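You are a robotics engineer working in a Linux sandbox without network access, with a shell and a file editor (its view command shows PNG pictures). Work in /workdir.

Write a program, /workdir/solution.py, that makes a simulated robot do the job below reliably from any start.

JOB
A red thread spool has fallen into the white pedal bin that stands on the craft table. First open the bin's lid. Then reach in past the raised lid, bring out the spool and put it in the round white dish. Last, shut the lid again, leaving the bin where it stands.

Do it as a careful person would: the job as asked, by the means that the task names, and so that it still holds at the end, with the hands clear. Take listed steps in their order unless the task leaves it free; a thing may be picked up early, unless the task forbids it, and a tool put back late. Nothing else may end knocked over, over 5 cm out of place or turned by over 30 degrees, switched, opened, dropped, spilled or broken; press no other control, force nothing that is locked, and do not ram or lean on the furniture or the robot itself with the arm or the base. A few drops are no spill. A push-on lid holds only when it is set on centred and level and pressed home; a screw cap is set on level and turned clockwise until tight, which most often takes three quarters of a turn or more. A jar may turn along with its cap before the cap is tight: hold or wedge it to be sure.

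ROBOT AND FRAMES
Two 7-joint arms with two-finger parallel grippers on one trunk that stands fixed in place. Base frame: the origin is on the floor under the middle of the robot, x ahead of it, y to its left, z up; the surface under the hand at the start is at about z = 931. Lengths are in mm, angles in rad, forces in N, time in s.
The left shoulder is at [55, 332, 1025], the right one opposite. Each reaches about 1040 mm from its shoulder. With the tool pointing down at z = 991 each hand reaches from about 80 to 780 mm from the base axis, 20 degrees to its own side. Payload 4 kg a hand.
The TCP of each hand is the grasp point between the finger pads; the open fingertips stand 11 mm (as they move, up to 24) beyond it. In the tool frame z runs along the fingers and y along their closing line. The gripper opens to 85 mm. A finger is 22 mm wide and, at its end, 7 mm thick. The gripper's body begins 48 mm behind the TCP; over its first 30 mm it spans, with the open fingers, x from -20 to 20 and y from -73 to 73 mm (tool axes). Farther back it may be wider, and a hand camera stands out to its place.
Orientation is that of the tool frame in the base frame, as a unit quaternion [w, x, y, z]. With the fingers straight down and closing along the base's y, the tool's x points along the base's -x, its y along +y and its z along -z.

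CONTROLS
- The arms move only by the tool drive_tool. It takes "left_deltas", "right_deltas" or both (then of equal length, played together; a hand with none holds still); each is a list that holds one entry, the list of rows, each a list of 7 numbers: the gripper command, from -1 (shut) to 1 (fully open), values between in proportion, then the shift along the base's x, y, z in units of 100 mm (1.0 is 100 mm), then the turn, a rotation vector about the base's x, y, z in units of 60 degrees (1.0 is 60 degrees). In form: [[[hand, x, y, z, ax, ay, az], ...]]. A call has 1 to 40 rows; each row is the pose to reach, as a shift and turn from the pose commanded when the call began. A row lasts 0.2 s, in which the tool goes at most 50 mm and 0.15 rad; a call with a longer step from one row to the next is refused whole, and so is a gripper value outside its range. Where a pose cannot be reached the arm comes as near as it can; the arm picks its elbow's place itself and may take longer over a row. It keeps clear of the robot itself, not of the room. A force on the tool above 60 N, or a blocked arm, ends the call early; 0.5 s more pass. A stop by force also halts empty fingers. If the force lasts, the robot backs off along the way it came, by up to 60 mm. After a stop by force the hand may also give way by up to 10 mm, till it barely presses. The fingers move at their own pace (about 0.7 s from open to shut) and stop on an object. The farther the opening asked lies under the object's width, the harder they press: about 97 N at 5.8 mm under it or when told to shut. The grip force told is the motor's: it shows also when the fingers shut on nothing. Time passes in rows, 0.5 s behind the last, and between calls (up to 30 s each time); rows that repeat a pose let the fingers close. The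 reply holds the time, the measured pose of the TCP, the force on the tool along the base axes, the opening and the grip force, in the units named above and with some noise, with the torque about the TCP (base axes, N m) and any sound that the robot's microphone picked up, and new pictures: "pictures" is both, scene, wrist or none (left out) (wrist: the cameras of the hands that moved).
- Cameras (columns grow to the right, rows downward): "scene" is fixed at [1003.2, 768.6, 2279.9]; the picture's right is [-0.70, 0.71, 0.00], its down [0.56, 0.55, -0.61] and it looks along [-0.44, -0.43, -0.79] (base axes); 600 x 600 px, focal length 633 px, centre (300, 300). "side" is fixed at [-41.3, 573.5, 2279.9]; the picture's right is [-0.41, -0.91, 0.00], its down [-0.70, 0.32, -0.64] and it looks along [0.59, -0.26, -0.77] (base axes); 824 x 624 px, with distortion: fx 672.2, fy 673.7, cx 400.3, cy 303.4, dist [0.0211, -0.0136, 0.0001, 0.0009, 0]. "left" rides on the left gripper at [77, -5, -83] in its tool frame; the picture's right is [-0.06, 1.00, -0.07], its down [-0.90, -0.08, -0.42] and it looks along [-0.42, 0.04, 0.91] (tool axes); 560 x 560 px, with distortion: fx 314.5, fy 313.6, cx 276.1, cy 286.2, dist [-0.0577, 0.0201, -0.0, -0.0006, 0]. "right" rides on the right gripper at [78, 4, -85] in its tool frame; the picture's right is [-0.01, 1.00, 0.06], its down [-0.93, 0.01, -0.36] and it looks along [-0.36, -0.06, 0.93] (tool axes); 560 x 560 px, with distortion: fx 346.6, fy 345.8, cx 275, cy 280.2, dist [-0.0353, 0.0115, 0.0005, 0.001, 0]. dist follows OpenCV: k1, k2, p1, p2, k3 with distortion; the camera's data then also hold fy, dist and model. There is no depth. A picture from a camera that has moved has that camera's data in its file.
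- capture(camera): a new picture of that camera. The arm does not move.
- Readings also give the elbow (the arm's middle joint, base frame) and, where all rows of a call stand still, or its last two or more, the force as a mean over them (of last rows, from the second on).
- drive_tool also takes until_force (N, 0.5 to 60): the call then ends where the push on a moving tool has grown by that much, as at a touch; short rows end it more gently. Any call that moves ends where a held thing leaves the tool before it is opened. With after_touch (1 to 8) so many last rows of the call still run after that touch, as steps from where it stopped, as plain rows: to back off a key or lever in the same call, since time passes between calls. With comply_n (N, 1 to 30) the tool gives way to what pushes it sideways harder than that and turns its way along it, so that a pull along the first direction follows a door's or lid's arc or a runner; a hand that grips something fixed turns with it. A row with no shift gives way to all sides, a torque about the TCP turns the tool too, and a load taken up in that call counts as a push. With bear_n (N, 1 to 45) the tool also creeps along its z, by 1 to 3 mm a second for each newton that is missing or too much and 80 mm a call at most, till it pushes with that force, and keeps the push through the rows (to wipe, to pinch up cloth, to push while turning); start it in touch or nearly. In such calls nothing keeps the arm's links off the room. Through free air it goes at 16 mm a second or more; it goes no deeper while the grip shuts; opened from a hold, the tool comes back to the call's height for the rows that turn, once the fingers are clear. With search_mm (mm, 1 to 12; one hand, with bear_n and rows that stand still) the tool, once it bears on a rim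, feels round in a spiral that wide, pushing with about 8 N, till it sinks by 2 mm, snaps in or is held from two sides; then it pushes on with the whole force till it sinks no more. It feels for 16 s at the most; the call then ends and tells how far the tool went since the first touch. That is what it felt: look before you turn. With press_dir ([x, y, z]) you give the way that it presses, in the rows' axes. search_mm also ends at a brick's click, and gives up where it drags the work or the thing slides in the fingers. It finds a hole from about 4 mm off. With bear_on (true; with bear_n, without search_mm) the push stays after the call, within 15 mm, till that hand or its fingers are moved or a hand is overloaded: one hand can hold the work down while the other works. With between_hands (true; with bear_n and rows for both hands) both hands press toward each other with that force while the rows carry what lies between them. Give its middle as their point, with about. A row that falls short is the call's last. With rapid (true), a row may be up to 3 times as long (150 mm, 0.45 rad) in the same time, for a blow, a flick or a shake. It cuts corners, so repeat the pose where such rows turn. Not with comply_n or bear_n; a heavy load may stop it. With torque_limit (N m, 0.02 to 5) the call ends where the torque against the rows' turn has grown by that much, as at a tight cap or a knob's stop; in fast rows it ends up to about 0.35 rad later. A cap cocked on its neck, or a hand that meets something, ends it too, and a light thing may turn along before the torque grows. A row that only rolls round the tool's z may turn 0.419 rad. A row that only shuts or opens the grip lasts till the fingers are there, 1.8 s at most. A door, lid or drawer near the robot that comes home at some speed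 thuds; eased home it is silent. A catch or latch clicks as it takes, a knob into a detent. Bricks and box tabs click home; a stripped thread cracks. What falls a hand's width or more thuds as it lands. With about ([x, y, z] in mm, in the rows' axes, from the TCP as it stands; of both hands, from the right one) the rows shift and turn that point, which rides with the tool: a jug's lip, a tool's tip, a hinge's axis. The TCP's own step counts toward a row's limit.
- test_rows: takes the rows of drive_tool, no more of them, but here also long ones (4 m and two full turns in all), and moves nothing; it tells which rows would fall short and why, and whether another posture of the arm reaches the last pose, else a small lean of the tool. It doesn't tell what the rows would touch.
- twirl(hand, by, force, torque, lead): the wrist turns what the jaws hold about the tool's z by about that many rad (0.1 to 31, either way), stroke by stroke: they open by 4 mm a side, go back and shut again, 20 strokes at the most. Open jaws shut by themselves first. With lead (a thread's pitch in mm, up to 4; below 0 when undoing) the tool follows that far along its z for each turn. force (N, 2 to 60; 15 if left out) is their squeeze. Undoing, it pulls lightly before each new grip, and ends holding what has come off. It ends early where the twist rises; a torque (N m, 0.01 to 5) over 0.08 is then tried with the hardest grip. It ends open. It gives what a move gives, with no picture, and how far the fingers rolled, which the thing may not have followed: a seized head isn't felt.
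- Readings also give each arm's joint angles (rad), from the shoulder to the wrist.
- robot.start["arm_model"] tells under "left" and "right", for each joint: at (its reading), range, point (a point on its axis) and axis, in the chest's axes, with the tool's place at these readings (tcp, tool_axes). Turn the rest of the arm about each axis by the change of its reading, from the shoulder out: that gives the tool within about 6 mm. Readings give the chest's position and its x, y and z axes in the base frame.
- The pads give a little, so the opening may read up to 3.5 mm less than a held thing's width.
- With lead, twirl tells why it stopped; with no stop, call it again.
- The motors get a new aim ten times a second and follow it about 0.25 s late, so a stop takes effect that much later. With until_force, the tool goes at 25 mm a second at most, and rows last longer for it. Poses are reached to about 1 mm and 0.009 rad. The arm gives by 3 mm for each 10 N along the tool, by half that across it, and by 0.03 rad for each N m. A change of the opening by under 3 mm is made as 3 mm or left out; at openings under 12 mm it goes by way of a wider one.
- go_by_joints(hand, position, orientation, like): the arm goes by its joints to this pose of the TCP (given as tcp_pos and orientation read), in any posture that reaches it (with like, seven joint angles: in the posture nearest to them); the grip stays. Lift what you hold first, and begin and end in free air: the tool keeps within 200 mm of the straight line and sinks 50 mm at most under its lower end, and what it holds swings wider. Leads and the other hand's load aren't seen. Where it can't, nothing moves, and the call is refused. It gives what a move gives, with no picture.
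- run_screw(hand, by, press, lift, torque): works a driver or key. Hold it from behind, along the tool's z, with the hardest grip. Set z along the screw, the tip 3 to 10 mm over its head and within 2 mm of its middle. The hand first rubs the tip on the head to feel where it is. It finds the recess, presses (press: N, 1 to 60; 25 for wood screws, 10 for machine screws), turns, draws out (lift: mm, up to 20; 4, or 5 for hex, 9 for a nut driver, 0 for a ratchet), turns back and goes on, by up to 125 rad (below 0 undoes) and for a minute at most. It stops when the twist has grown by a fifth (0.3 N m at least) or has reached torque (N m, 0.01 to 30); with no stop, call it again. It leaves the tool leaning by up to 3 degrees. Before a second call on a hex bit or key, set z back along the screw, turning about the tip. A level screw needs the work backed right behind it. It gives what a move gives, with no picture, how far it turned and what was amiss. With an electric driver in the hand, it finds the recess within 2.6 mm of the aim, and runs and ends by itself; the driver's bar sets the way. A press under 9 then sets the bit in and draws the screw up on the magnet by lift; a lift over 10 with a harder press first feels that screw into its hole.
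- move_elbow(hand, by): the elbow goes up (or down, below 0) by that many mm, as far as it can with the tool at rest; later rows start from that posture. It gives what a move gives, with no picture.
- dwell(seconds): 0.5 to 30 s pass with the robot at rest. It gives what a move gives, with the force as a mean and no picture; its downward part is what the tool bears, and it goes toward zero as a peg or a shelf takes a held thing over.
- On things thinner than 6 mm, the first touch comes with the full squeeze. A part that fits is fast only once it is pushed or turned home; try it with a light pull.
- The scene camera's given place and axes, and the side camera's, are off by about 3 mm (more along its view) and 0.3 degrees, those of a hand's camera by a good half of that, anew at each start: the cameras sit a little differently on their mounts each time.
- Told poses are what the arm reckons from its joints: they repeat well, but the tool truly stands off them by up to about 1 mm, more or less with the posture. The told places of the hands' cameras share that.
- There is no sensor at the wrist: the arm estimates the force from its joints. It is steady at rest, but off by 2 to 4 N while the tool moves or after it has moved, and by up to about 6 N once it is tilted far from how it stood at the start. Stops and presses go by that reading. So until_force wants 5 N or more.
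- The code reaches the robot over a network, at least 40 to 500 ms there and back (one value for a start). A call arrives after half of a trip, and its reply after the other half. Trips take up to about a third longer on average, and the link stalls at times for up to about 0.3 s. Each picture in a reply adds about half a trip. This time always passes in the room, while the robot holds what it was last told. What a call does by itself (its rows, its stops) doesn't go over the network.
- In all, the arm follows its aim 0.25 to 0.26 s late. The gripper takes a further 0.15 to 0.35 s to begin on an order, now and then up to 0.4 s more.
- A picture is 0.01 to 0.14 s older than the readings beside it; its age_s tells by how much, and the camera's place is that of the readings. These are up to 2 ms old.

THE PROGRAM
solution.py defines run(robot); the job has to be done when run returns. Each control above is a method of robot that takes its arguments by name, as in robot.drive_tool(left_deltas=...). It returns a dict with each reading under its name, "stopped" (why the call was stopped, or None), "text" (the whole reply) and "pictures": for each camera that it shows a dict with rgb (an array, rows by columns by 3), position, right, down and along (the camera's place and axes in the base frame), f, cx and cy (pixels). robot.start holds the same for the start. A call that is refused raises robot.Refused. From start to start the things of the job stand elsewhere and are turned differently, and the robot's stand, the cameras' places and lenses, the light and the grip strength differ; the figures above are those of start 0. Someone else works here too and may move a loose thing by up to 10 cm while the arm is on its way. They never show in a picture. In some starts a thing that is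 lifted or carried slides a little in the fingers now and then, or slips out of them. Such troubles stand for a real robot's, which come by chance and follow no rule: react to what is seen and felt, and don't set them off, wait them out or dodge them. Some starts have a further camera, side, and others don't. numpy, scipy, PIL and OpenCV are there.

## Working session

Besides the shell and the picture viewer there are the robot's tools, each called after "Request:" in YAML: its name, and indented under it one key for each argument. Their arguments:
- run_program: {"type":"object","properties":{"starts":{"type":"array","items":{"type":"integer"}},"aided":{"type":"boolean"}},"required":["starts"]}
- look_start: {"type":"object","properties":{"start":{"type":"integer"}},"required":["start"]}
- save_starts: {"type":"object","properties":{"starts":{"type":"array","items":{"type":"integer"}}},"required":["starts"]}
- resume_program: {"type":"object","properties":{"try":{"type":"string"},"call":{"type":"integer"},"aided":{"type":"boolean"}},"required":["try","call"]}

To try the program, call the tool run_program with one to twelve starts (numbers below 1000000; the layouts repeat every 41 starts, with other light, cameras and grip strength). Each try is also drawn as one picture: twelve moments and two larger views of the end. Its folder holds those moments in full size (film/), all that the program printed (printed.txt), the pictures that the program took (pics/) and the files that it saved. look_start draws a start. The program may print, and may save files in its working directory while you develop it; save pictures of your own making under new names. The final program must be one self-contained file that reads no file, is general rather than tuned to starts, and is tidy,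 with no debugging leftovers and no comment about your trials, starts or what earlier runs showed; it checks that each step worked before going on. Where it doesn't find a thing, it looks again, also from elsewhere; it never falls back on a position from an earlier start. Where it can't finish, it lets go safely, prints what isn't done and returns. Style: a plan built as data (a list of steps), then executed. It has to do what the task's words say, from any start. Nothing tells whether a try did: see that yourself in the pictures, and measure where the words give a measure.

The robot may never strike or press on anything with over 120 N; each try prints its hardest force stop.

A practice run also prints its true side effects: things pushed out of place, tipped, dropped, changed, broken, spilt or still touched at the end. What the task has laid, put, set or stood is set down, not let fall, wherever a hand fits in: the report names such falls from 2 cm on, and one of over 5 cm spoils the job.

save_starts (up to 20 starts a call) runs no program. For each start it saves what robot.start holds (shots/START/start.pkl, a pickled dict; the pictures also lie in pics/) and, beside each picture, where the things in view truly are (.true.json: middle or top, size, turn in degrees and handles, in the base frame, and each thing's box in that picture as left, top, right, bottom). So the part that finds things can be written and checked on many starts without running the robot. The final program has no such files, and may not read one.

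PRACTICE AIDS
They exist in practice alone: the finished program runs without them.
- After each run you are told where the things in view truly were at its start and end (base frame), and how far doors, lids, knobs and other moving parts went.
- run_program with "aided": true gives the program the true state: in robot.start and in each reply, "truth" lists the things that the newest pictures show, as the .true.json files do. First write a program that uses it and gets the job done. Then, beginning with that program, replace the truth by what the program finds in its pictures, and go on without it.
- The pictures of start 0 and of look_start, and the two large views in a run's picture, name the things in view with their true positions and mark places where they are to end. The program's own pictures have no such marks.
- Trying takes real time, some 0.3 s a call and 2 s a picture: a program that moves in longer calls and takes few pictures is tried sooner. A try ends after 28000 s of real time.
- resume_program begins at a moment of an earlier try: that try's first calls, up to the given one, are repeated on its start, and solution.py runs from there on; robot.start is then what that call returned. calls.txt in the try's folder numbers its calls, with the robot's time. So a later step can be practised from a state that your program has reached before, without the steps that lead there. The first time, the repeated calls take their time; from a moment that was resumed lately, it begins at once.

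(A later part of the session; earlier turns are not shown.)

```bash
cd /workdir && wc -l src/*.py exp/common.py exp/e6.py && cat src/a_kin.py src/b_cam.py
```

```text
  122 src/a_kin.py
   37 src/b_cam.py
  405 src/c_plan.py
  114 src/d_arm.py
  216 src/e_job.py
   37 exp/common.py
   36 exp/e6.py
  967 total
import cv2
import numpy as np
from scipy import ndimage, optimize
from scipy.spatial.transform import Rotation, Slerp

UP = np.array([0.0, 0.0, 1.0])
HANDS = ("left", "right")


class Failed(Exception):
    """A step could not be done."""


# ---------------------------------------------------------------- geometry

def unit(v):
    v = np.asarray(v, float)
    return v / np.linalg.norm(v, axis=-1, keepdims=True)


def level(angle):
    """The horizontal unit vector(s) at this azimuth."""
    return np.stack([np.cos(angle), np.sin(angle), np.zeros_like(angle, dtype=float)], -1)


def azimuth(v):
    return np.arctan2(v[..., 1], v[..., 0])


def wrap(angle):
    return (angle + np.pi) % (2 * np.pi) - np.pi


def turn(axis, angle):
    """Rotation matrices about one unit axis, for an angle or an array of them."""
    k = np.array([[0, -axis[2], axis[1]], [axis[2], 0, -axis[0]], [-axis[1], axis[0], 0]])
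    a = np.asarray(angle, float)[..., None, None]
    return np.eye(3) + np.sin(a) * k + (1 - np.cos(a)) * (k @ k)


def turn_between(start, end):
    """The rotation vector, in base axes, that takes one orientation to another."""
    return Rotation.from_matrix(end @ start.T).as_rotvec()


def tool_frame(along, camera_side):
    """Tool axes with the fingers pointing `along` and the hand camera toward `camera_side`."""
    z = unit(along)
    x = unit(camera_side - z * np.sum(camera_side * z, -1, keepdims=True))
    return np.stack(np.broadcast_arrays(x, np.cross(z, x), z), -1)


def apply(rot, v):
    return np.einsum("...ij,...j->...i", rot, v)


class Chain:
    """Kinematics of one arm, referred to its upright posture with all joints at zero."""

    def __init__(self, model, chest):
        self.limits = np.array(model["range"])
        self.axes = unit(model["axis"])
        self.points = np.array(model["point"]) + chest
        self.tcp = np.array(model["tcp"]) + chest
        self.tool = Rotation.from_matrix(np.array(model["tool_axes"]).T).as_matrix()
        rot, shift = self.links(-np.array(model["at"]))
        self.axes, self.points = apply(rot, self.axes), apply(rot, self.points) + shift
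        self.tcp, self.tool = rot[6] @ self.tcp + shift[6], rot[6] @ self.tool
        self.shoulder = np.append(self.points[0, :2], self.points[1, 2])

    def links(self, q):
        """Rotation and shift of each of the seven links at joint angles q (..., 7)."""
        rot, shift, out = np.eye(3), np.zeros(3), []
        for i in range(7):
            step = turn(self.axes[i], q[..., i])
            shift = shift + apply(rot, self.points[i] - step @ self.points[i])
            rot = rot @ step
            out.append((rot, shift))
        return np.stack([o[0] for o in out], -3), np.stack([o[1] for o in out], -2)

    def pose(self, q):
        rot, shift = self.links(q)
        return rot[..., 6, :, :] @ self.tcp + shift[..., 6, :], rot[..., 6, :, :] @ self.tool

    def solve(self, pos, rot, twist=0.0):
        """Joint angles for a tool pose, NaN out of reach. The third is `twist`: at 0 the elbow is on top."""
        whole = rot @ self.tool.T
        wrist = pos + whole @ (self.points[5] - self.tcp) - self.shoulder
        upper, fore = np.diff(self.points[[1, 3, 5], 2])
        with np.errstate(invalid="ignore"):
            elbow = np.arccos((np.sum(wrist ** 2, -1) - upper ** 2 - fore ** 2) / (2 * upper * fore))
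            aside = self.points[5, 1] - self.shoulder[1] + fore * np.sin(elbow) * np.sin(twist)
            out = np.sqrt(wrist[..., 0] ** 2 + wrist[..., 1] ** 2 - aside ** 2)
        swing = wrap(azimuth(wrist) - np.arctan2(aside, out))
        lean = (np.arctan2(out, wrist[..., 2])
                - np.arctan2(fore * np.sin(elbow) * np.cos(twist), upper + fore * np.cos(elbow)))
        forearm = turn(UP, swing) @ turn((0, 1, 0), lean) @ turn(UP, twist) @ turn((0, 1, 0), elbow)
        m = np.swapaxes(forearm, -1, -2) @ whole
        q = np.stack([swing, lean, twist + 0 * swing, elbow, np.arctan2(m[..., 1, 2], m[..., 0, 2]),
                      np.arccos(np.clip(m[..., 2, 2], -1, 1)), np.arctan2(m[..., 2, 1], -m[..., 2, 0])], -1)
        return q * np.sign(self.axes[:, 1] + self.axes[:, 2])

    def slack(self, q):
        """How far the nearest joint is from its limit (rad); negative where q is no posture."""
        return np.nan_to_num(np.minimum(q - self.limits[:, 0], self.limits[:, 1] - q).min(-1), nan=-9.0)

    def follow(self, q, pos, rot):
        """The postures in which the robot, moving its joints least, takes the tool through these poses."""
        postures = []
        for p, r in zip(np.moveaxis(pos, -2, 0), np.moveaxis(rot, -3, 0)):
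            for share in (0.34, 0.5, 1.0, 1.0):
                turns, shifts = self.links(q)
                axes = apply(turns, self.axes)
                tcp = turns[..., 6, :, :] @ self.tcp + shifts[..., 6, :]
                levers = tcp[..., None, :] - apply(turns, self.points) - shifts
                effect = np.concatenate([np.cross(axes, levers) / 1000, axes], -1)
                twist = np.cross(turns[..., 6, :, :] @ self.tool, r, axis=-2).sum(-1) / 2
                error = np.concatenate([(p - tcp) / 1000, twist], -1)[..., None]
                gram = np.swapaxes(effect, -1, -2) @ effect + 1e-5 * np.eye(6)
                q = q + share * (effect @ np.linalg.solve(gram, error))[..., 0]
            postures.append(q)
        return np.stack(postures, -2)


# ---------------------------------------------------------------- seeing

class View:
    """One picture with its camera's geometry."""

    def __init__(self, picture):
        self.rgb = np.asarray(picture["rgb"], np.float32)
        self.eye = np.array(picture["position"], float)
        self.axes = np.array([picture["right"], picture["down"], picture["along"]], float)
        self.focal = np.array([picture["f"], picture.get("fy", picture["f"])], float)
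        self.centre = np.array([picture["cx"], picture["cy"]], float)
        self.dist = np.array(picture.get("dist", np.zeros(5)), float)

    def project(self, points):
        """Pixels (column, row) of base-frame points; far outside for points that are not ahead."""
        p = (points - self.eye) @ self.axes.T
        depth = np.maximum(p[..., 2], 1e-3)
        x, y = p[..., 0] / depth, p[..., 1] / depth
        r2 = np.minimum(x * x + y * y, 4.0)
        k1, k2, p1, p2, k3 = self.dist
        gain = 1 + r2 * (k1 + r2 * (k2 + r2 * k3))
        uv = np.stack([x * gain + 2 * p1 * x * y + p2 * (r2 + 2 * x * x),
                       y * gain + p1 * (r2 + 2 * y * y) + 2 * p2 * x * y], -1)
        return np.where((r2 < 4.0)[..., None], uv * self.focal + self.centre, -1e4)

    def rays(self, pixels):
        matrix = np.array([[self.focal[0], 0, self.centre[0]], [0, self.focal[1], self.centre[1]], [0, 0, 1]])
        pixels = np.asarray(pixels, float)
        xy = cv2.undistortPoints(pixels.reshape(-1, 1, 2), matrix, self.dist).reshape(pixels.shape)
        return unit(xy @ self.axes[:2] + self.axes[2])

    def on_level(self, pixels, z):
        """Where the pixels' rays meet the horizontal plane at height z."""
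        rays = self.rays(pixels)
        return self.eye + rays * ((z - self.eye[2]) / rays[..., 2])[..., None]
```

```bash
cd /workdir && cat src/c_plan.py
```

```text
# ---------------------------------------------------------------- the bin, the arm's body, the room

LID_OPEN = np.radians(94)     # the hinge's stop
LID_PUSHED = np.radians(92)   # how far the finger takes the lid: past its balance, short of the stop


class Bin:
    """The pedal bin. Its parts are laid out in proportion to its radius and height."""

    def __init__(self, x, y, radius, foot, top, facing):
        self.params = np.array([x, y, radius, foot, top, facing], float)
        self.radius, self.foot, self.top, self.facing = radius, foot, top, facing
        self.height = top - foot
        self.floor, self.bore = foot + 0.07 * self.height, 0.925 * radius
        self.mouth = np.array([x, y, top], float)
        front = level(facing)
        self.axes = np.column_stack([front, np.cross(UP, front), UP])
        self.hinge = self.mouth - radius * front + 4 * UP
        self.tab_end, self.tab_half = 2.19 * radius, 0.31 * radius

    def shifted(self, shift):
        return Bin(*self.mouth[:2] + shift[:2], *self.params[2:])

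    def axis_at(self, z):
        return self.mouth + np.multiply.outer(np.asarray(z) - self.top, UP)

    def lid_axes(self, angle):
        """Columns: from the hinge to the tab, along the hinge, out of the lid's top."""
        return self.axes @ turn((0, -1, 0), angle)

    def distance(self, points, lid, hollow):
        r = self.radius
        p = (points - self.mouth) @ self.axes
        out = np.hypot(p[..., 0], p[..., 1]) - 0.955 * r
        wall = outside((np.abs(out) if hollow else out) - 0.03 * r, p[..., 2])
        pedal = outside(np.abs(p[..., 0] - 1.2 * r) - 0.22 * r, np.abs(p[..., 1]) - 0.4 * r,
                        p[..., 2] + 0.86 * self.height)
        hinge = outside(np.abs(p[..., 0] + 0.98 * r) - 0.07 * r, np.abs(p[..., 1]) - 0.3 * r,
                        np.abs(p[..., 2] + 15) - 25)
        p = (points - self.hinge) @ self.lid_axes(lid)
        out = np.hypot(p[..., 0] - r, p[..., 1]) - 0.98 * r
        cover = outside(out, np.maximum(-2 - p[..., 2], p[..., 2] - dome(-out)))
        tab = outside(np.abs(p[..., 0] - 2.05 * r) - 0.14 * r, np.abs(p[..., 1]) - self.tab_half,
                      np.abs(p[..., 2] - 2) - 3)
        return np.minimum.reduce([wall, pedal, hinge, cover, tab])


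class Spool:
    """The spool, standing on the level `base` or, with an azimuth of its axis, lying on it."""

    def __init__(self, x, y, base, radius, lying=None):
        self.radius, self.length, self.upright = radius, 3.06 * radius, lying is None
        self.axis = UP if self.upright else level(lying)
        self.height = self.length if self.upright else 2 * radius
        self.centre, self.top = np.array([x, y, base + self.height / 2]), np.array([x, y, base + self.height])

    def shifted(self, shift):
        return Spool(*self.top + shift - self.height * UP, self.radius, None if self.upright else azimuth(self.axis))

    def matches(self, other):
        return np.linalg.norm(self.centre - other.centre) < 8 and abs(self.axis @ other.axis) > 0.95

    def headings(self, toward):
        """The sides on which the hand camera may be for the fingers to close across the spool."""
        return toward + np.radians(range(-160, 161, 20)) if self.upright else azimuth(self.axis) + np.array([0, np.pi])


class Dish:
    """The dish, by the circle of its rim and the level that it stands on."""

    def __init__(self, x, y, radius, top, foot):
        self.params = np.array([x, y, radius, top, foot], float)
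        self.radius, self.rim, self.floor = radius, np.array([x, y, top]), np.array([x, y, foot + 7])


def dome(inset):
    """Height of the lid's top over the hinge, this far in from its rim."""
    return np.clip(9 + 0.7 * inset, 9, 32)


def outside(*excess):
    """Signed distance from a solid, given by how much a point exceeds each of its bounds."""
    return np.sqrt(sum(np.maximum(e, 0) ** 2 for e in excess)) + np.minimum(np.maximum.reduce(excess), 0)


def fingertip(opening):
    """How far the fingertips stand beyond the TCP at this opening."""
    return np.sqrt(57 ** 2 - (opening / 2 - 5) ** 2) - 32.5


class Body:
    """An arm with its hand, as a set of balls."""

    def __init__(self, chain, camera, opening, fingers=True, load=None):
        shoulder, elbow, wrist = chain.points[[1, 3, 5]]
        balls = [(2, shoulder + t * (elbow - shoulder), 58) for t in (0.5, 0.65, 0.8)] + [(3, elbow, 68)]
        balls += [(3, elbow + t * (wrist - elbow), r) for t, r in ((0.2, 57), (0.33, 48), (0.42, 44), (0.48, 42), (0.53, 40))]
        balls += [(3, elbow + t * (wrist - elbow), 39) for t in np.linspace(0.58, 1, 10)]
        balls += [(4, wrist + side * chain.axes[5], 38) for side in (-22, 22)]
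        hand = [((0, 0, z), 38) for z in np.linspace(-285, -122, 8)]
        hand += [((-38, 0, -108), 19), ((-38, 0, -92), 19), ((55, 0, -110), 10), (camera, 22)]
        hand += [((60, y, -149), 19) for y in (-34, 0, 34)]
        for side in (-1, 1):
            hand += [((0, side * 18, -76), 27), ((0, side * (48 + 0.09 * opening), -65 - 0.25 * opening), 16)]
            if fingers:
                hand += [((0, side * (opening / 2 + 16), fingertip(opening) - 50), 17)]
                hand += [((x, side * (opening / 2 + 4), fingertip(opening) - z), 4.5)
                         for x in (-7, 7) for z in (4, 18)]
        if load is not None:
            hand.append(load)
        balls += [(6, chain.tcp + chain.tool @ np.array(c, float), r) for c, r in hand]
        self.chain = chain
        self.link, self.centres, self.radii = (np.array(column) for column in zip(*balls))

    def place(self, q):
        rot, shift = self.chain.links(q)
        return np.concatenate([self.centres[self.link == i] @ np.swapaxes(rot[..., i, :, :], -1, -2)
                               + shift[..., i, None, :] for i in np.unique(self.link)], -2)


class Space:
    """The room as one arm has to mind it, and the ways through it."""

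    def __init__(self, body, bin_, lid, others, hollow=False, clutter=0.0):
        self.body, self.chain, self.bin, self.lid = body, body.chain, bin_, lid
        self.others, self.hollow, self.clutter = others, hollow, clutter
        self.bounds = self.chain.limits + [0.12, -0.12]
        self.bounds[3, 0], self.bounds[5, 0] = 0.3, 0.4

    def gaps(self, q, lid=None):
        """The free distance round each ball of the arm."""
        p = self.body.place(q)
        table = outside(p[..., 2] - self.bin.foot - self.clutter, 120 - p[..., 0])
        mast = np.hypot(p[..., 0], p[..., 1]) - np.where(p[..., 2] > 1600, 150, 70)
        plate = outside(p[..., 0] - 150, np.abs(p[..., 1]) - 450, p[..., 2] - 780)
        gap = np.minimum.reduce([self.bin.distance(p, self.lid if lid is None else lid, self.hollow),
                                 table, mast, plate])
        centres, radii = self.others
        apart = np.sum(p * p, -1)[..., None] - 2 * p @ centres.T + np.sum(centres * centres, -1)
        return np.minimum(gap, (np.sqrt(np.abs(apart)) - radii).min(-1)) - self.body.radii

    def allows(self, q):
        with np.errstate(invalid="ignore"):
            return np.all((q >= self.bounds[:, 0]) & (q <= self.bounds[:, 1]), -1)

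    def choose(self, pos, rot, cost, enough):
        """Of many tool poses, the one with most room for its cost: (index, posture, room), or None."""
        q = self.chain.solve(pos, rot)
        usable = np.flatnonzero(self.allows(q))
        if not len(usable):
            return None
        room = self.gaps(q[usable]).min(-1)
        best = np.argmax(np.minimum(room, enough) - np.broadcast_to(cost, len(q))[usable])
        return usable[best], q[usable[best]], room[best]

    def smooth(self, corners, enough):
        """A path of postures through the corners, bent away from everything nearer than `enough`."""
        corners = np.array(corners)
        along = np.append(0, np.cumsum(np.linalg.norm(np.diff(corners, axis=0), axis=1) + 1e-6))
        count = int(np.clip(along[-1] / 0.1, 16, 36))
        path = np.column_stack([np.interp(np.linspace(0, along[-1], count), along, c) for c in corners.T])
        scale = np.array([500, 500, 400, 400, 250, 300, 110.0])
        free = [0, 1, 3, 4, 5, 6]
        nudges = np.vstack([np.zeros(7), np.diag(0.2 / scale)[free]])[:, None]

        def cost(x):
            path[1:-1, free] = x.reshape(-1, 6) / scale[free]
            near = np.maximum(1 - self.gaps(path[1:-1] + nudges) / enough, 0)
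            crowding = 4000 * np.sum(near ** 3, -1)
            steps = np.diff(path, axis=0) * scale
            slope = (crowding[1:] - crowding[0]).T / 0.2 + 2 * (steps[:-1] - steps[1:])[:, free]
            return crowding[0].sum() + np.sum(steps ** 2), slope.ravel()

        bounds = np.tile(self.bounds[free] * scale[free, None], (count - 2, 1))
        result = optimize.minimize(cost, (path * scale)[1:-1, free].ravel(), jac=True, method="L-BFGS-B",
                                   bounds=bounds, options={"maxiter": 60, "ftol": 1e-4})
        path[1:-1, free] = result.x.reshape(-1, 6) / scale[free]
        return path

    def room(self, path, lid=None):
        """The least free distance along a path of postures; none where a joint meets its limit."""
        return np.where(self.chain.slack(path) > 0.02, self.gaps(path, lid).min(-1), -np.inf).min(-1)

    def paths(self, start, goal, enough, through=None):
        """Paths of postures from one to another: the direct one first, then with the arm drawn in."""
        detours = [through] if through is not None else [[]] + [
            [np.array([q[0], lean, 0, elbow, *q[4:]]) for q in (start, goal)]
            for lean, elbow in ((-0.1, 1.0), (-0.5, 1.7))]
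        for corners in detours:
            yield ndimage.zoom(self.smooth([start, *corners, goal], enough), (2, 1), order=1, mode="nearest")


def grid(*values):
    return [g.ravel() for g in np.meshgrid(*values, indexing="ij")]


def ramp(x, low, high):
    return np.clip((x - low) / (high - low), 0, 1)


LID_STANDOFF = 50.0   # the fingers come to the lid and leave it along their own length


class Swing:
    """A way for the hand to go along with the lid, which lies loosely between its fingers.

    The fingers are at the tab or, with a `bearing`, that far round the lid's rim. From shut to open
    the hand's angle to that edge goes from `skew` to `skew_open`, and it comes to point at the lid's
    underside by `pitch`. As the bin slides easily, the finger that drives the lid keeps to one spot
    of it: the lower finger to open, the upper one to shut.
    """

    def __init__(self, bin_, shutting, *style):
        self.bin, self.shutting, self.opening = bin_, shutting, style[-1]
        self.style = [np.asarray(v, float)[..., None] for v in style]
        bearing = style[0]
        self.lowest = np.where(bearing == 0, -0.04, 10 / (bin_.radius * (0.9 + 0.85 * np.cos(bearing))))

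    def hold(self, angles):
        """Tool pose in the lid's axes with the lid on the lower finger, and its play under the upper."""
        bearing, skew, skew_open, pitch, flip, opening = self.style
        r = self.bin.radius
        skew = bearing + skew + (skew_open - skew) * ramp(angles, 0.1, 1.5)
        pitch = (pitch * ramp(angles, 0.1, LID_PUSHED))[..., None]
        z = np.sin(pitch) * UP - np.cos(pitch) * level(-skew)
        y = np.cos(pitch) * UP + np.sin(pitch) * level(-skew)
        x = np.cross(y, z)
        outward, jaws = level(-bearing), opening[..., None] * y
        span = np.where(bearing == 0, 1.19 * r - 14, 0.98 * r - 18) + 11 * np.abs(np.sum(x * outward, -1))
        tip = [r, 0, 0] + span[..., None] * outward + (0 if self.shutting else jaws)
        across, back = grid((-11, 0, 11), np.arange(0, 37, 4.0))
        upper = tip[..., None, :] + across[:, None] * x[..., None, :] - back[:, None] * z[..., None, :]
        lower = upper - jaws[..., None, :]

        def faces(p):
            inset = 0.98 * r - np.hypot(p[..., 0] - r, p[..., 1])
            on_tab = (p[..., 0] < self.bin.tab_end + 1) & (np.abs(p[..., 1]) < self.bin.tab_half + 1)
            return np.select([inset > -1, on_tab], [-3, 0], 1e3), np.select([inset > -1, on_tab], [dome(inset), 5], -1e3)

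        rise = (faces(lower)[0] - lower[..., 2]).min(-1)
        pos = tip + rise[..., None] * UP - jaws / 2 - fingertip(opening)[..., None] * z
        rot = np.stack([flip[..., None] * x, flip[..., None] * y, z], -1)
        return pos, rot, (upper[..., 2] - faces(upper)[1]).min(-1) + rise

    def poses(self, angles, back=0.0):
        """Tool poses at these lid angles, drawn `back` mm out along the fingers."""
        angles = np.asarray(angles)
        pos, rot, play = self.hold(angles)
        if self.shutting:
            pos = pos - (np.minimum(play, 40) / 2 * ramp(angles, 1.0, 1.4))[..., None] * UP
        axes = self.bin.lid_axes(angles)
        return self.bin.hinge + apply(axes, pos - np.asarray(back)[..., None] * rot[..., 2]), axes @ rot


def plan_swing(space, shutting):
    """The best way for this arm to take the lid through its arc, and the posture to begin in."""
    bin_, chain, lid = space.bin, space.chain, space.lid if shutting else LID_PUSHED
    if shutting:
        ends = np.radians(grid((-100, -80, -60, -40, 0, 40, 60, 80, 100), range(-90, 91, 15), range(0, 49, 8))).T
        ends = ends[(ends[:, 0] == 0) | (np.abs(ends[:, 1]) < 0.8)]
        openings = np.arange(28, 85, 4.0)
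        play = Swing(bin_, True, ends[:, :1], 0, ends[:, 1:2], ends[:, 2:], 1, openings).hold(np.array([lid]))[2][..., 0]
        ends = np.column_stack([ends, openings[np.argmin(np.abs(play - 26), 1)]])[play.max(1) > 16]
    else:
        ends = np.column_stack(grid(0, np.radians(range(-105, 106, 15)), np.radians(range(0, 113, 14)), 45))
    skew, flip, twist, end = grid(np.radians(range(-90, 91, 10)), (-1, 1), (-0.5, 0, 0.5), range(len(ends)))
    styles = np.column_stack([ends[end, 0], skew, ends[end, 1:3], flip, ends[end, 3]])
    usable = (styles[:, 0] == 0) | (np.abs(skew) < 0.8)
    share = np.r_[0, np.linspace(0, 1, 14), 1][::-1 if shutting else 1]
    back = np.r_[LID_STANDOFF, np.zeros(14), LID_STANDOFF]

    def arc(styles, part=slice(None)):
        swing = Swing(bin_, shutting, *styles.T)
        angles = swing.lowest[:, None] * (1 - share[part]) + lid * share[part]
        return swing, angles, swing.poses(angles, back[part])

    for part in (share == 1, share == 0, slice(None)):
        styles, twist = styles[usable], twist[usable]
        swing, angles, poses = arc(styles, part)
        q = chain.solve(*poses, twist[:, None])
        usable = space.allows(q).all(-1)
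    strides = np.abs(np.diff(q, axis=1))
    usable &= (swing.hold(angles)[2].min(-1) > 8) & (strides.max((1, 2)) < 0.7)
    cost = ((20 if shutting else 5) * styles[:, 3] ** 2 + 20 * (styles[:, 0] != 0) + 6 * np.abs(styles[:, 0])
            + 3 * np.abs(styles[:, 1] - styles[:, 2]) + 6 * np.abs(twist)
            + 2 * strides.max(-1).sum(-1) + 8 * strides[..., 0].sum(-1))
    best = [i for i in np.argsort(cost) if usable[i]][:500]
    if not best:
        return None
    styles, cost = styles[best], cost[best]
    swing, angles, poses = arc(styles)
    q = chain.follow(q[best, 0], *poses)
    room, slack = space.room(q, np.maximum(angles, 0)), chain.slack(q).min(-1)
    cost += (10 * np.abs(q[..., 2]).max(-1) - np.minimum(room, 20) - 40 * np.minimum(slack, 0.35)
             - 15 * np.minimum(q[..., 5].min(-1), 0.8))
    return next(((Swing(bin_, shutting, *styles[i]), q[i, 0]) for i in np.argsort(cost)
                 if room[i] > 6 and slack[i] > 0.08), None)


def hanging(heading, tilt):
    """Tool axes with the fingers down, tilted toward the side `heading` where the hand camera is."""
    tilt = np.asarray(tilt)[..., None]
    return tool_frame(level(heading) * np.sin(tilt) - UP * np.cos(tilt), level(heading) + UP)


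def plan_reach(space, place, part, headings):
    """The roomiest posture, fingers about down, that has the point `part` of the tool at `place`; its room."""
    toward = azimuth(place - space.chain.shoulder)
    best, found = (0.0, 0.0), None
    for step, count in ((0.08, 5), (0.015, 4)):
        heading, ahead, aside = grid(headings, *(b + step * np.arange(-count, count + 1) for b in best))
        along = np.outer(ahead, level(toward)) + np.outer(aside, level(toward + np.pi / 2)) - UP
        rot = tool_frame(along, level(heading))
        cost = np.abs(wrap(heading - toward)) + 4 * np.hypot(ahead, aside) + 12 * np.abs(rot[:, 2, 1])
        found = space.choose(place - rot @ part, rot, cost, 15.0)
        if found is None:
            return None, -np.inf
        headings, best = heading[found[0]], (ahead[found[0]], aside[found[0]])
    return found[1:]


def plan_grasp(space, spool, least):
    """The posture whose fingertips get farthest down past the spool's top, by `least` mm or more; or None."""
    toward = azimuth(spool.centre - space.chain.shoulder)
    for depth in np.linspace(spool.height * 0.5 if spool.upright else spool.height - 4, least, 5):
        q, room = plan_reach(space, spool.top - depth * UP, fingertip(2 * spool.radius) * UP, spool.headings(toward))
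        if room > (0 if depth < least + 6 else 3):
            return q
    return None


def plan_shove(space, way):
    """The lowest pose with a side of the open hand near the bin's wall toward `way`, or None.

    Gives the TCP from the bin's mouth, the tool's axes, and how far it has to go to touch.
    """
    bin_, chain = space.bin, space.chain
    steps = np.arange(0, 60.0)
    for z, gap in zip(*grid(bin_.floor + np.arange(115, 220, 13), (7, 18))):
        wall = bin_.axis_at(z) + (bin_.bore - 17 - gap) * way
        q, room = max((plan_reach(space, wall, np.array([0, side * 58.5, -40]),
                                  azimuth(way) + side * np.radians([90, 105, 120])) for side in (-1, 1)),
                      key=lambda found: found[1])
        if room > 5:
            balls = space.body.place(q) + np.multiply.outer(steps, way)[:, None]
            gaps = bin_.distance(balls, space.lid, True) - space.body.radii
            touch = np.argmax(gaps.min(1) < 0)
            contact = balls[touch, np.argmin(gaps[touch])] - bin_.mouth
            if contact[2] < -0.3 * bin_.height and unit(contact[:2]) @ way[:2] > 0.9:
                pos, rot = chain.pose(q)
                return pos - bin_.mouth, rot, steps[touch]
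    return None


def plan_dive(space, depth):
    """A path of postures that takes the TCP from over the bin's mouth down to the level `depth`, or None."""
    bin_, chain = space.bin, space.chain
    toward = azimuth(bin_.mouth - chain.shoulder)
    ahead, aside, tilt = grid(range(-90, 61, 10), range(-45, 46, 15), np.radians(range(-4, 65, 3)))
    offsets = np.outer(ahead, level(toward)) + np.outer(aside, level(toward + np.pi / 2))
    paths = costs = None
    for z in np.linspace(depth, bin_.top + 90, 9):
        q = chain.solve(bin_.axis_at(z) + offsets, hanging(toward + 0 * tilt, tilt))
        q = q[space.allows(q)]
        if not len(q):
            return None
        crowding = np.maximum(24 - space.gaps(q).min(-1), 0) ** 2
        if paths is None:
            pos, rot = chain.pose(q)
            first = np.argmin(crowding + 0.1 * np.linalg.norm(pos - bin_.axis_at(z), axis=1) + 200 * rot[:, 2, 2])
            paths, costs = q[first][None, None], np.zeros(1)
            continue
        keep = np.argsort(crowding + 20 * np.sum((q - paths[np.argmin(costs), 0]) ** 2, -1))[:250]
        totals = costs + 600 * np.sum((q[keep, None] - paths[:, 0]) ** 2, -1)
        paths = np.concatenate([q[keep, None], paths[totals.argmin(1)]], 1)
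        costs = totals.min(1) + crowding[keep]
    path = space.smooth(paths[np.argmin(costs)], 24.0)
    return path if space.room(path) > 4 else None


def plan_set_down(space, spool, held, spot, dish=None):
    """How to set the spool, `held` (centre and axis in tool axes), on a spot, as upright as the arm's reach allows.

    Gives the posture just above, the TCP where the spool should touch, and how much lower it may go; or None.
    """
    toward = azimuth(spot - space.chain.shoulder)
    swerve, tilt = np.radians(grid(range(-60, 61, 10), range(-16, 73, 2)))
    rot = hanging(toward + swerve, tilt)
    lean = np.arccos(np.abs(rot[:, 2] @ held[1]).clip(0, 1))
    height = spool.length / 2 * np.cos(lean) + spool.radius * np.sin(lean)
    spare = np.full(len(tilt), 14.0)
    if dish is not None:
        slope = np.maximum(np.abs(tilt), 0.1)
        spare = np.minimum(spare, spot[2] + height + (dish.radius * np.cos(slope) - 14) / np.sin(slope) - dish.rim[2] - 4)
    pos = spot + np.outer(height + np.maximum(-spare, 0), UP) - rot @ held[0]
    down = space.chain.solve(pos, rot)
    cramped = np.where(space.allows(down), np.maximum(-space.gaps(np.nan_to_num(down)).min(-1), 0), 1e3)
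    cost = 3 * cramped + 20 * np.minimum(lean, np.pi / 2 - lean + 0.3) + 4 * np.abs(swerve) + 2 * np.abs(tilt)
    cost += 25 * np.maximum(0.6 - np.nan_to_num(down[:, 3]), 0)
    found = space.choose(pos + 45 * UP - 25 * rot[..., 2], rot, cost, 0.0)
    if found is None or cramped[found[0]] > space.clutter - 15:
        return None
    return found[1], pos[found[0]], max(spare[found[0]], 0.0)
```

```bash
cd /workdir && cat src/d_arm.py src/e_job.py
```

```text
# ---------------------------------------------------------------- moving

class Arm:
    """One arm of the robot: its readings and its moves."""

    def __init__(self, robot, name):
        self.robot, self.name = robot, name
        self.chain = Chain(robot.start["arm_model"][name], np.array(robot.start["chest position"]))
        self.read(robot.start)
        self.aim, self.opening = (self.pos, self.rot), min(self.width, 85.0)
        view = View(robot.start["pictures"][name])
        self.eye, self.gaze = (view.eye - self.pos) @ self.rot, view.axes[2] @ self.rot

    def read(self, reply):
        w, x, y, z = reply[self.name + "_orientation"]
        self.pos, self.rot = np.array(reply[self.name + "_tcp_pos"]), Rotation.from_quat([x, y, z, w]).as_matrix()
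        self.q, self.width = np.array(reply[self.name + "_joint angles"]), reply[self.name + "_width"]
        self.force = np.array(reply[self.name + "_ft_force"])
        return reply

    def body(self, opening=None, **details):
        return Body(self.chain, self.eye - 14 * self.gaze, self.width if opening is None else opening, **details)

    def look(self):
        return View(self.robot.capture(camera=self.name)["pictures"][self.name])

    def drive(self, pos, rot, pace=40.0, **options):
        """Take the tool through these poses at `pace` mm a row; tells why it stopped early, if it did."""
        pos = np.vstack([self.aim[0], pos])
        rot = Rotation.from_matrix([self.aim[1], *np.broadcast_to(rot, (len(pos) - 1, 3, 3))])
        strides = np.maximum(np.linalg.norm(np.diff(pos, axis=0), axis=1) / pace,
                             (rot[1:] * rot[:-1].inv()).magnitude() / min(0.12, pace / 150))
        along = np.append(0, np.cumsum(strides + 1e-6))
        marks = np.linspace(0, along[-1], int(np.ceil(along[-1])) + 1)[1:]
        for part in np.array_split(marks, np.ceil(len(marks) / 40)):
            places = np.column_stack([np.interp(part, along, c) for c in pos.T])
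            frames = Slerp(along, rot)(part).as_matrix()
            rows = np.column_stack([np.full(len(part), self.opening / 42.5 - 1), (places - self.aim[0]) / 100,
                                    turn_between(self.aim[1], frames) / np.radians(60)])
            reply = self.read(self.robot.drive_tool(**{self.name + "_deltas": [rows.tolist()]}, **options))
            if reply["stopped"]:
                self.aim = self.pos, self.rot
                return reply["stopped"]
            self.aim = places[-1], frames[-1]
        slack = 6 + np.linalg.norm(self.force)
        return None if np.linalg.norm(self.pos - pos[-1]) < slack else "the hand fell short"

    def move(self, pos, rot, pace=40.0, **options):
        trouble = self.drive(pos, rot, pace, **options)
        if trouble:
            raise Failed(trouble)

    def open_to(self, opening):
        self.opening = float(opening)
        self.drive(*self.aim)

    def swing_joints(self, q):
        pos, rot = self.chain.pose(q)
        x, y, z, w = Rotation.from_matrix(rot).as_quat().tolist()
        try:
            self.read(self.robot.go_by_joints(hand=self.name, position=pos.tolist(), orientation=[w, x, y, z],
                                              like=q.tolist()))
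        except self.robot.Refused:
            return False
        self.aim = self.pos, self.rot
        return True

    def hop(self, q):
        """Go straight to a posture by the joints; where the robot won't, steer the tool the same way."""
        if not self.swing_joints(q):
            for part in np.split(np.linspace(self.q, q, 17)[1:], 4):
                if not self.swing_joints(part[-1]):
                    self.move(*self.chain.pose(part))

    def travel(self, space, goal):
        """Go to a posture by a way that keeps clear of the room."""
        need = min(12.0, space.room(np.array([self.q, goal])) - 4)
        path = next((p for p in space.paths(self.q, goal, 45.0) if space.room(p) > need), None)
        if path is None:
            raise Failed("the arm finds no free way")
        need = min(25.0, space.room(path) - 3)
        while len(path) > 1:
            lines = np.linspace(self.q, path[1:], 16, axis=1)
            tcp = self.chain.pose(lines)[0]
            bulge = np.linalg.norm(tcp - np.linspace(tcp[:, 0], tcp[:, -1], 16, axis=1), axis=-1).max(-1)
            sag = tcp[:, [0, -1], 2].min(-1) - tcp[..., 2].min(-1)
            direct = (space.room(lines) > need) & (bulge < 150) & (sag < 35)
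            path = path[1 + max(np.flatnonzero(direct), default=0):]
            self.hop(path[0])

    def thread(self, space, *postures):
        """Steer the tool through a narrow place to the last of these postures, slowly and minding any touch."""
        need = min(3.0, space.room(np.array([self.q, postures[-1]])) - 2)
        poses = self.chain.pose(space.smooth([self.q, *postures], 20.0)[1:])
        if space.room(self.chain.follow(self.q, *poses)) < need:
            raise Failed("the hand finds no free way")
        self.move(*poses, 12, until_force=14)

    def raise_elbow(self):
        if abs(self.q[2]) > 0.06:
            self.read(self.robot.move_elbow(hand=self.name, by=40))

    def vantage(self, space, target, distance, heading, dip):
        """A posture in which the hand camera looks at the target from about that distance and direction."""
        farther, swerve, nod, roll = grid((0.8, 1, 1.2, 1.5), np.radians(range(-90, 91, 18)),
                                          np.radians(range(-30, 31, 10)), np.radians(range(-150, 151, 30)))
        rot = hanging(heading + swerve, np.pi / 2 - dip - nod)
        eye = target - distance * farther[:, None] * rot[..., 2]
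        rot = rot @ turn(UP, roll) @ tool_frame(self.gaze, np.eye(3)[0]).T
        cost = 20 * np.abs(farther - 1) + 12 * np.abs(swerve) + 30 * np.abs(nod) + 6 * np.abs(roll)
        found = space.choose(eye - rot @ self.eye, rot, cost, 45.0)
        return found[1] if found and found[2] > 15 else None


# ---------------------------------------------------------------- the job

HOVER = 200.0   # the TCP's height over the bin's floor from which the hand camera sees all of that floor


def required(value, trouble):
    if value is None:
        raise Failed(trouble)
    return value


class Job:
    """What is known of the scene, and the things to do in it."""

    def __init__(self, robot):
        self.robot = robot
        self.arm, self.other = (Arm(robot, name) for name in HANDS)
        self.bin = self.home = self.dish = self.spool = self.held = None
        self.lid = 0.0

    def space(self, clutter=70.0, bin_=None, hollow=False, **details):
        if self.held is not None and details.get("fingers", True):
            details["load"] = (self.held[0], 1.9 * self.spool.radius)
        other = self.other.body()
        return Space(self.arm.body(**details), bin_ or self.bin, self.lid,
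                     (other.place(self.other.q), other.radii + 15), hollow, clutter)

    def inside(self, bin_=None, **details):
        return self.space(0.0, bin_, True, **details)

    def toward(self, point):
        return azimuth(point - self.arm.chain.shoulder)

    def look_at(self, target, distance, heading, dip):
        """A picture of the target by the hand camera, from about that distance and direction."""
        space = self.space()
        q = self.arm.vantage(space, target, distance, heading, dip)
        self.arm.travel(space, required(q, "the hand finds no place to look from"))
        return self.arm.look()

    # ------------------------------------------------------------ the lid

    def swing_lid(self, shutting):
        for _ in range(3):
            swing, q = required(plan_swing(self.space(0.0, opening=60.0, fingers=False), shutting),
                                "the hand finds no way to go along with the lid")
            self.arm.open_to(swing.opening)
            self.arm.travel(self.space(), q)
            if self.bin_stayed():
                break
            self.measure_bin()
        else:
            raise Failed("the bin does not stay in its place")
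        first, last = (self.lid, swing.lowest) if shutting else (swing.lowest, LID_PUSHED)
        ease = last + np.sign(first - last) * 0.1
        self.arm.move(*swing.poses([first]), 8, until_force=12)
        self.lid = np.pi / 4
        self.arm.move(*swing.poses(np.linspace(first, ease, 36)), 10)
        self.arm.move(*swing.poses(np.linspace(ease, last, 4)), 1.5 if shutting else 6)
        self.lid = 0.0 if shutting else LID_PUSHED
        self.arm.move(*swing.poses([last], LID_STANDOFF), 8)
        self.measure_bin()

    def open_lid(self):
        if not self.lid_is_open():
            self.swing_lid(shutting=False)

    def shut_lid(self):
        if not self.lid_is_shut():
            self.swing_lid(shutting=True)

    def lid_is_open(self):
        return self.lid > np.radians(76)

    def lid_is_shut(self):
        return self.lid < np.radians(2)

    # ------------------------------------------------------------ in the bin

    def way_in(self):
        return required(plan_dive(self.inside(), self.bin.floor + HOVER), "the hand does not fit through the bin's mouth")

    def in_bin(self):
        offset = self.arm.pos - self.bin.mouth
        return self.lid_is_open() and offset[2] < 50 and np.hypot(*offset[:2]) < self.bin.bore

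    def hover(self):
        path = self.way_in()
        if self.in_bin():
            self.arm.thread(self.inside(), path[-1])
        else:
            self.arm.travel(self.space(), path[0])
            self.arm.thread(self.inside(), *path[1:])

    def leave_bin(self):
        if self.in_bin():
            path = self.way_in()
            higher = self.arm.chain.pose(path)[0][:, 2] > self.arm.pos[2] + 10
            if higher[-1]:
                self.hover()
            self.arm.thread(self.inside(), *path[higher][::-1])

    def shove_bin(self, shift):
        """Slide the bin with a knuckle, from inside and low down so that it does not tip."""
        arm, way, opening = self.arm, unit(shift), self.arm.opening
        farther = max(self.bin, self.bin.shifted(shift), key=lambda b: np.linalg.norm(b.mouth - arm.chain.shoulder))
        offset, rot, slack = required(plan_shove(self.inside(farther, opening=85.0), way), "the bin can't be slid")
        pos = self.bin.mouth + offset
        arm.thread(self.inside(), arm.chain.solve(pos, rot))
        arm.open_to(85)
        arm.move(pos + shift + (slack + 3) * way, rot, 4, until_force=35)
        self.bin = self.bin.shifted(shift)
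        arm.move(pos + shift, rot, 4)
        arm.open_to(opening)
        self.hover()

    def shift_to_reach(self, spool):
        """The least shift of the bin toward the arm with which the forearm clears its rim."""
        way = -level(self.toward(self.home))
        left = self.bin.radius - (self.bin.mouth - self.home) @ way
        for least in (9.0, 4.0):
            for distance in np.append(0, np.linspace(20, left, 7) if left > 20 else []):
                space = self.inside(self.bin.shifted(distance * way))
                if plan_grasp(space, spool.shifted(distance * way), min(least, 6.0) if distance == 0 else least) is not None:
                    return distance * way
        raise Failed("the spool lies too deep for the arm")

    def grasp(self, space, spool, look):
        """Look once more from just above, then take the spool if it is still there."""
        arm = self.arm
        pos, rot = arm.chain.pose(required(plan_grasp(space, spool, 4.0), "the fingers can't get at the spool"))
        (arm.thread if self.in_bin() else arm.travel)(space, arm.chain.solve(pos + 42 * UP, rot))
        arm.raise_elbow()
        seen = look(spool)
        if seen is None or not seen.matches(spool):
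            return
        pos = pos + seen.top - spool.top
        arm.move(pos + 32 * UP, rot, 6)
        arm.drive(pos - 2 * UP, rot, 4, until_force=8)
        opening = arm.opening
        arm.open_to(2 * seen.radius - 8)
        if abs(arm.width - 2 * seen.radius + 1) < 5:
            axis, centre = (v @ arm.rot * [1, 0, 1] for v in (seen.axis, seen.centre - arm.pos))
            self.spool, self.held = seen, (centre, unit(axis))
        else:
            arm.open_to(opening)
        arm.drive(pos + 42 * UP, rot, 6)

    def holds_spool(self):
        if self.held is not None and self.arm.width < self.arm.opening + 2:
            self.held = None
        return self.held is not None

    def fetch_from_bin(self):
        for _ in range(7):
            self.arm.open_to(48)
            self.hover()
            spool = self.look_inside()
            if spool is None:
                break
            shift = self.shift_to_reach(spool)
            if shift.any():
                self.shove_bin(shift)
                continue
            self.grasp(self.inside(), spool, self.look_inside)
            if self.holds_spool():
                break
        self.leave_bin()

    def fetch_spool(self):
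        self.fetch_from_bin()

    def restore_bin(self):
        for _ in range(3):
            if self.bin_is_home():
                break
            self.arm.open_to(48)
            self.hover()
            self.look_inside()
            self.shove_bin((self.home - self.bin.mouth) * [1, 1, 0])
            self.look_inside()
        self.leave_bin()
        self.measure_bin()

    def bin_is_home(self):
        return np.hypot(*(self.home - self.bin.mouth)[:2]) < 10

    # ------------------------------------------------------------ the dish

    def set_down(self, spot, dish=None):
        """Bring the spool over a spot; tells how to go on from there."""
        q, pos, spare = required(plan_set_down(self.space(55.0, fingers=False), self.spool, self.held, spot, dish),
                                 "the place for the spool is out of reach")
        self.arm.travel(self.space(30.0), q)
        return pos, self.arm.chain.pose(q)[1], spare

    def release(self, pos, rot, spare):
        arm, above = self.arm, self.arm.pos
        if not arm.drive(pos + 8 * UP, rot, 5, until_force=7):
            arm.drive(pos - spare * UP, rot, 1.5, until_force=5)
        arm.open_to(2 * self.spool.radius + 16)
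        self.held = None
        arm.move([arm.pos - 25 * rot[:, 2] + 8 * UP, above + 10 * UP], rot, 8)

    def put_spool(self):
        self.measure_dish()
        for _ in range(3):
            landing = self.set_down(self.dish.floor, self.dish)
            if not self.holds_spool():
                raise Failed("the spool slipped from the fingers")
            if self.dish_stayed():
                return self.release(*landing)
            self.measure_dish()
        raise Failed("the dish does not stay in its place")
```

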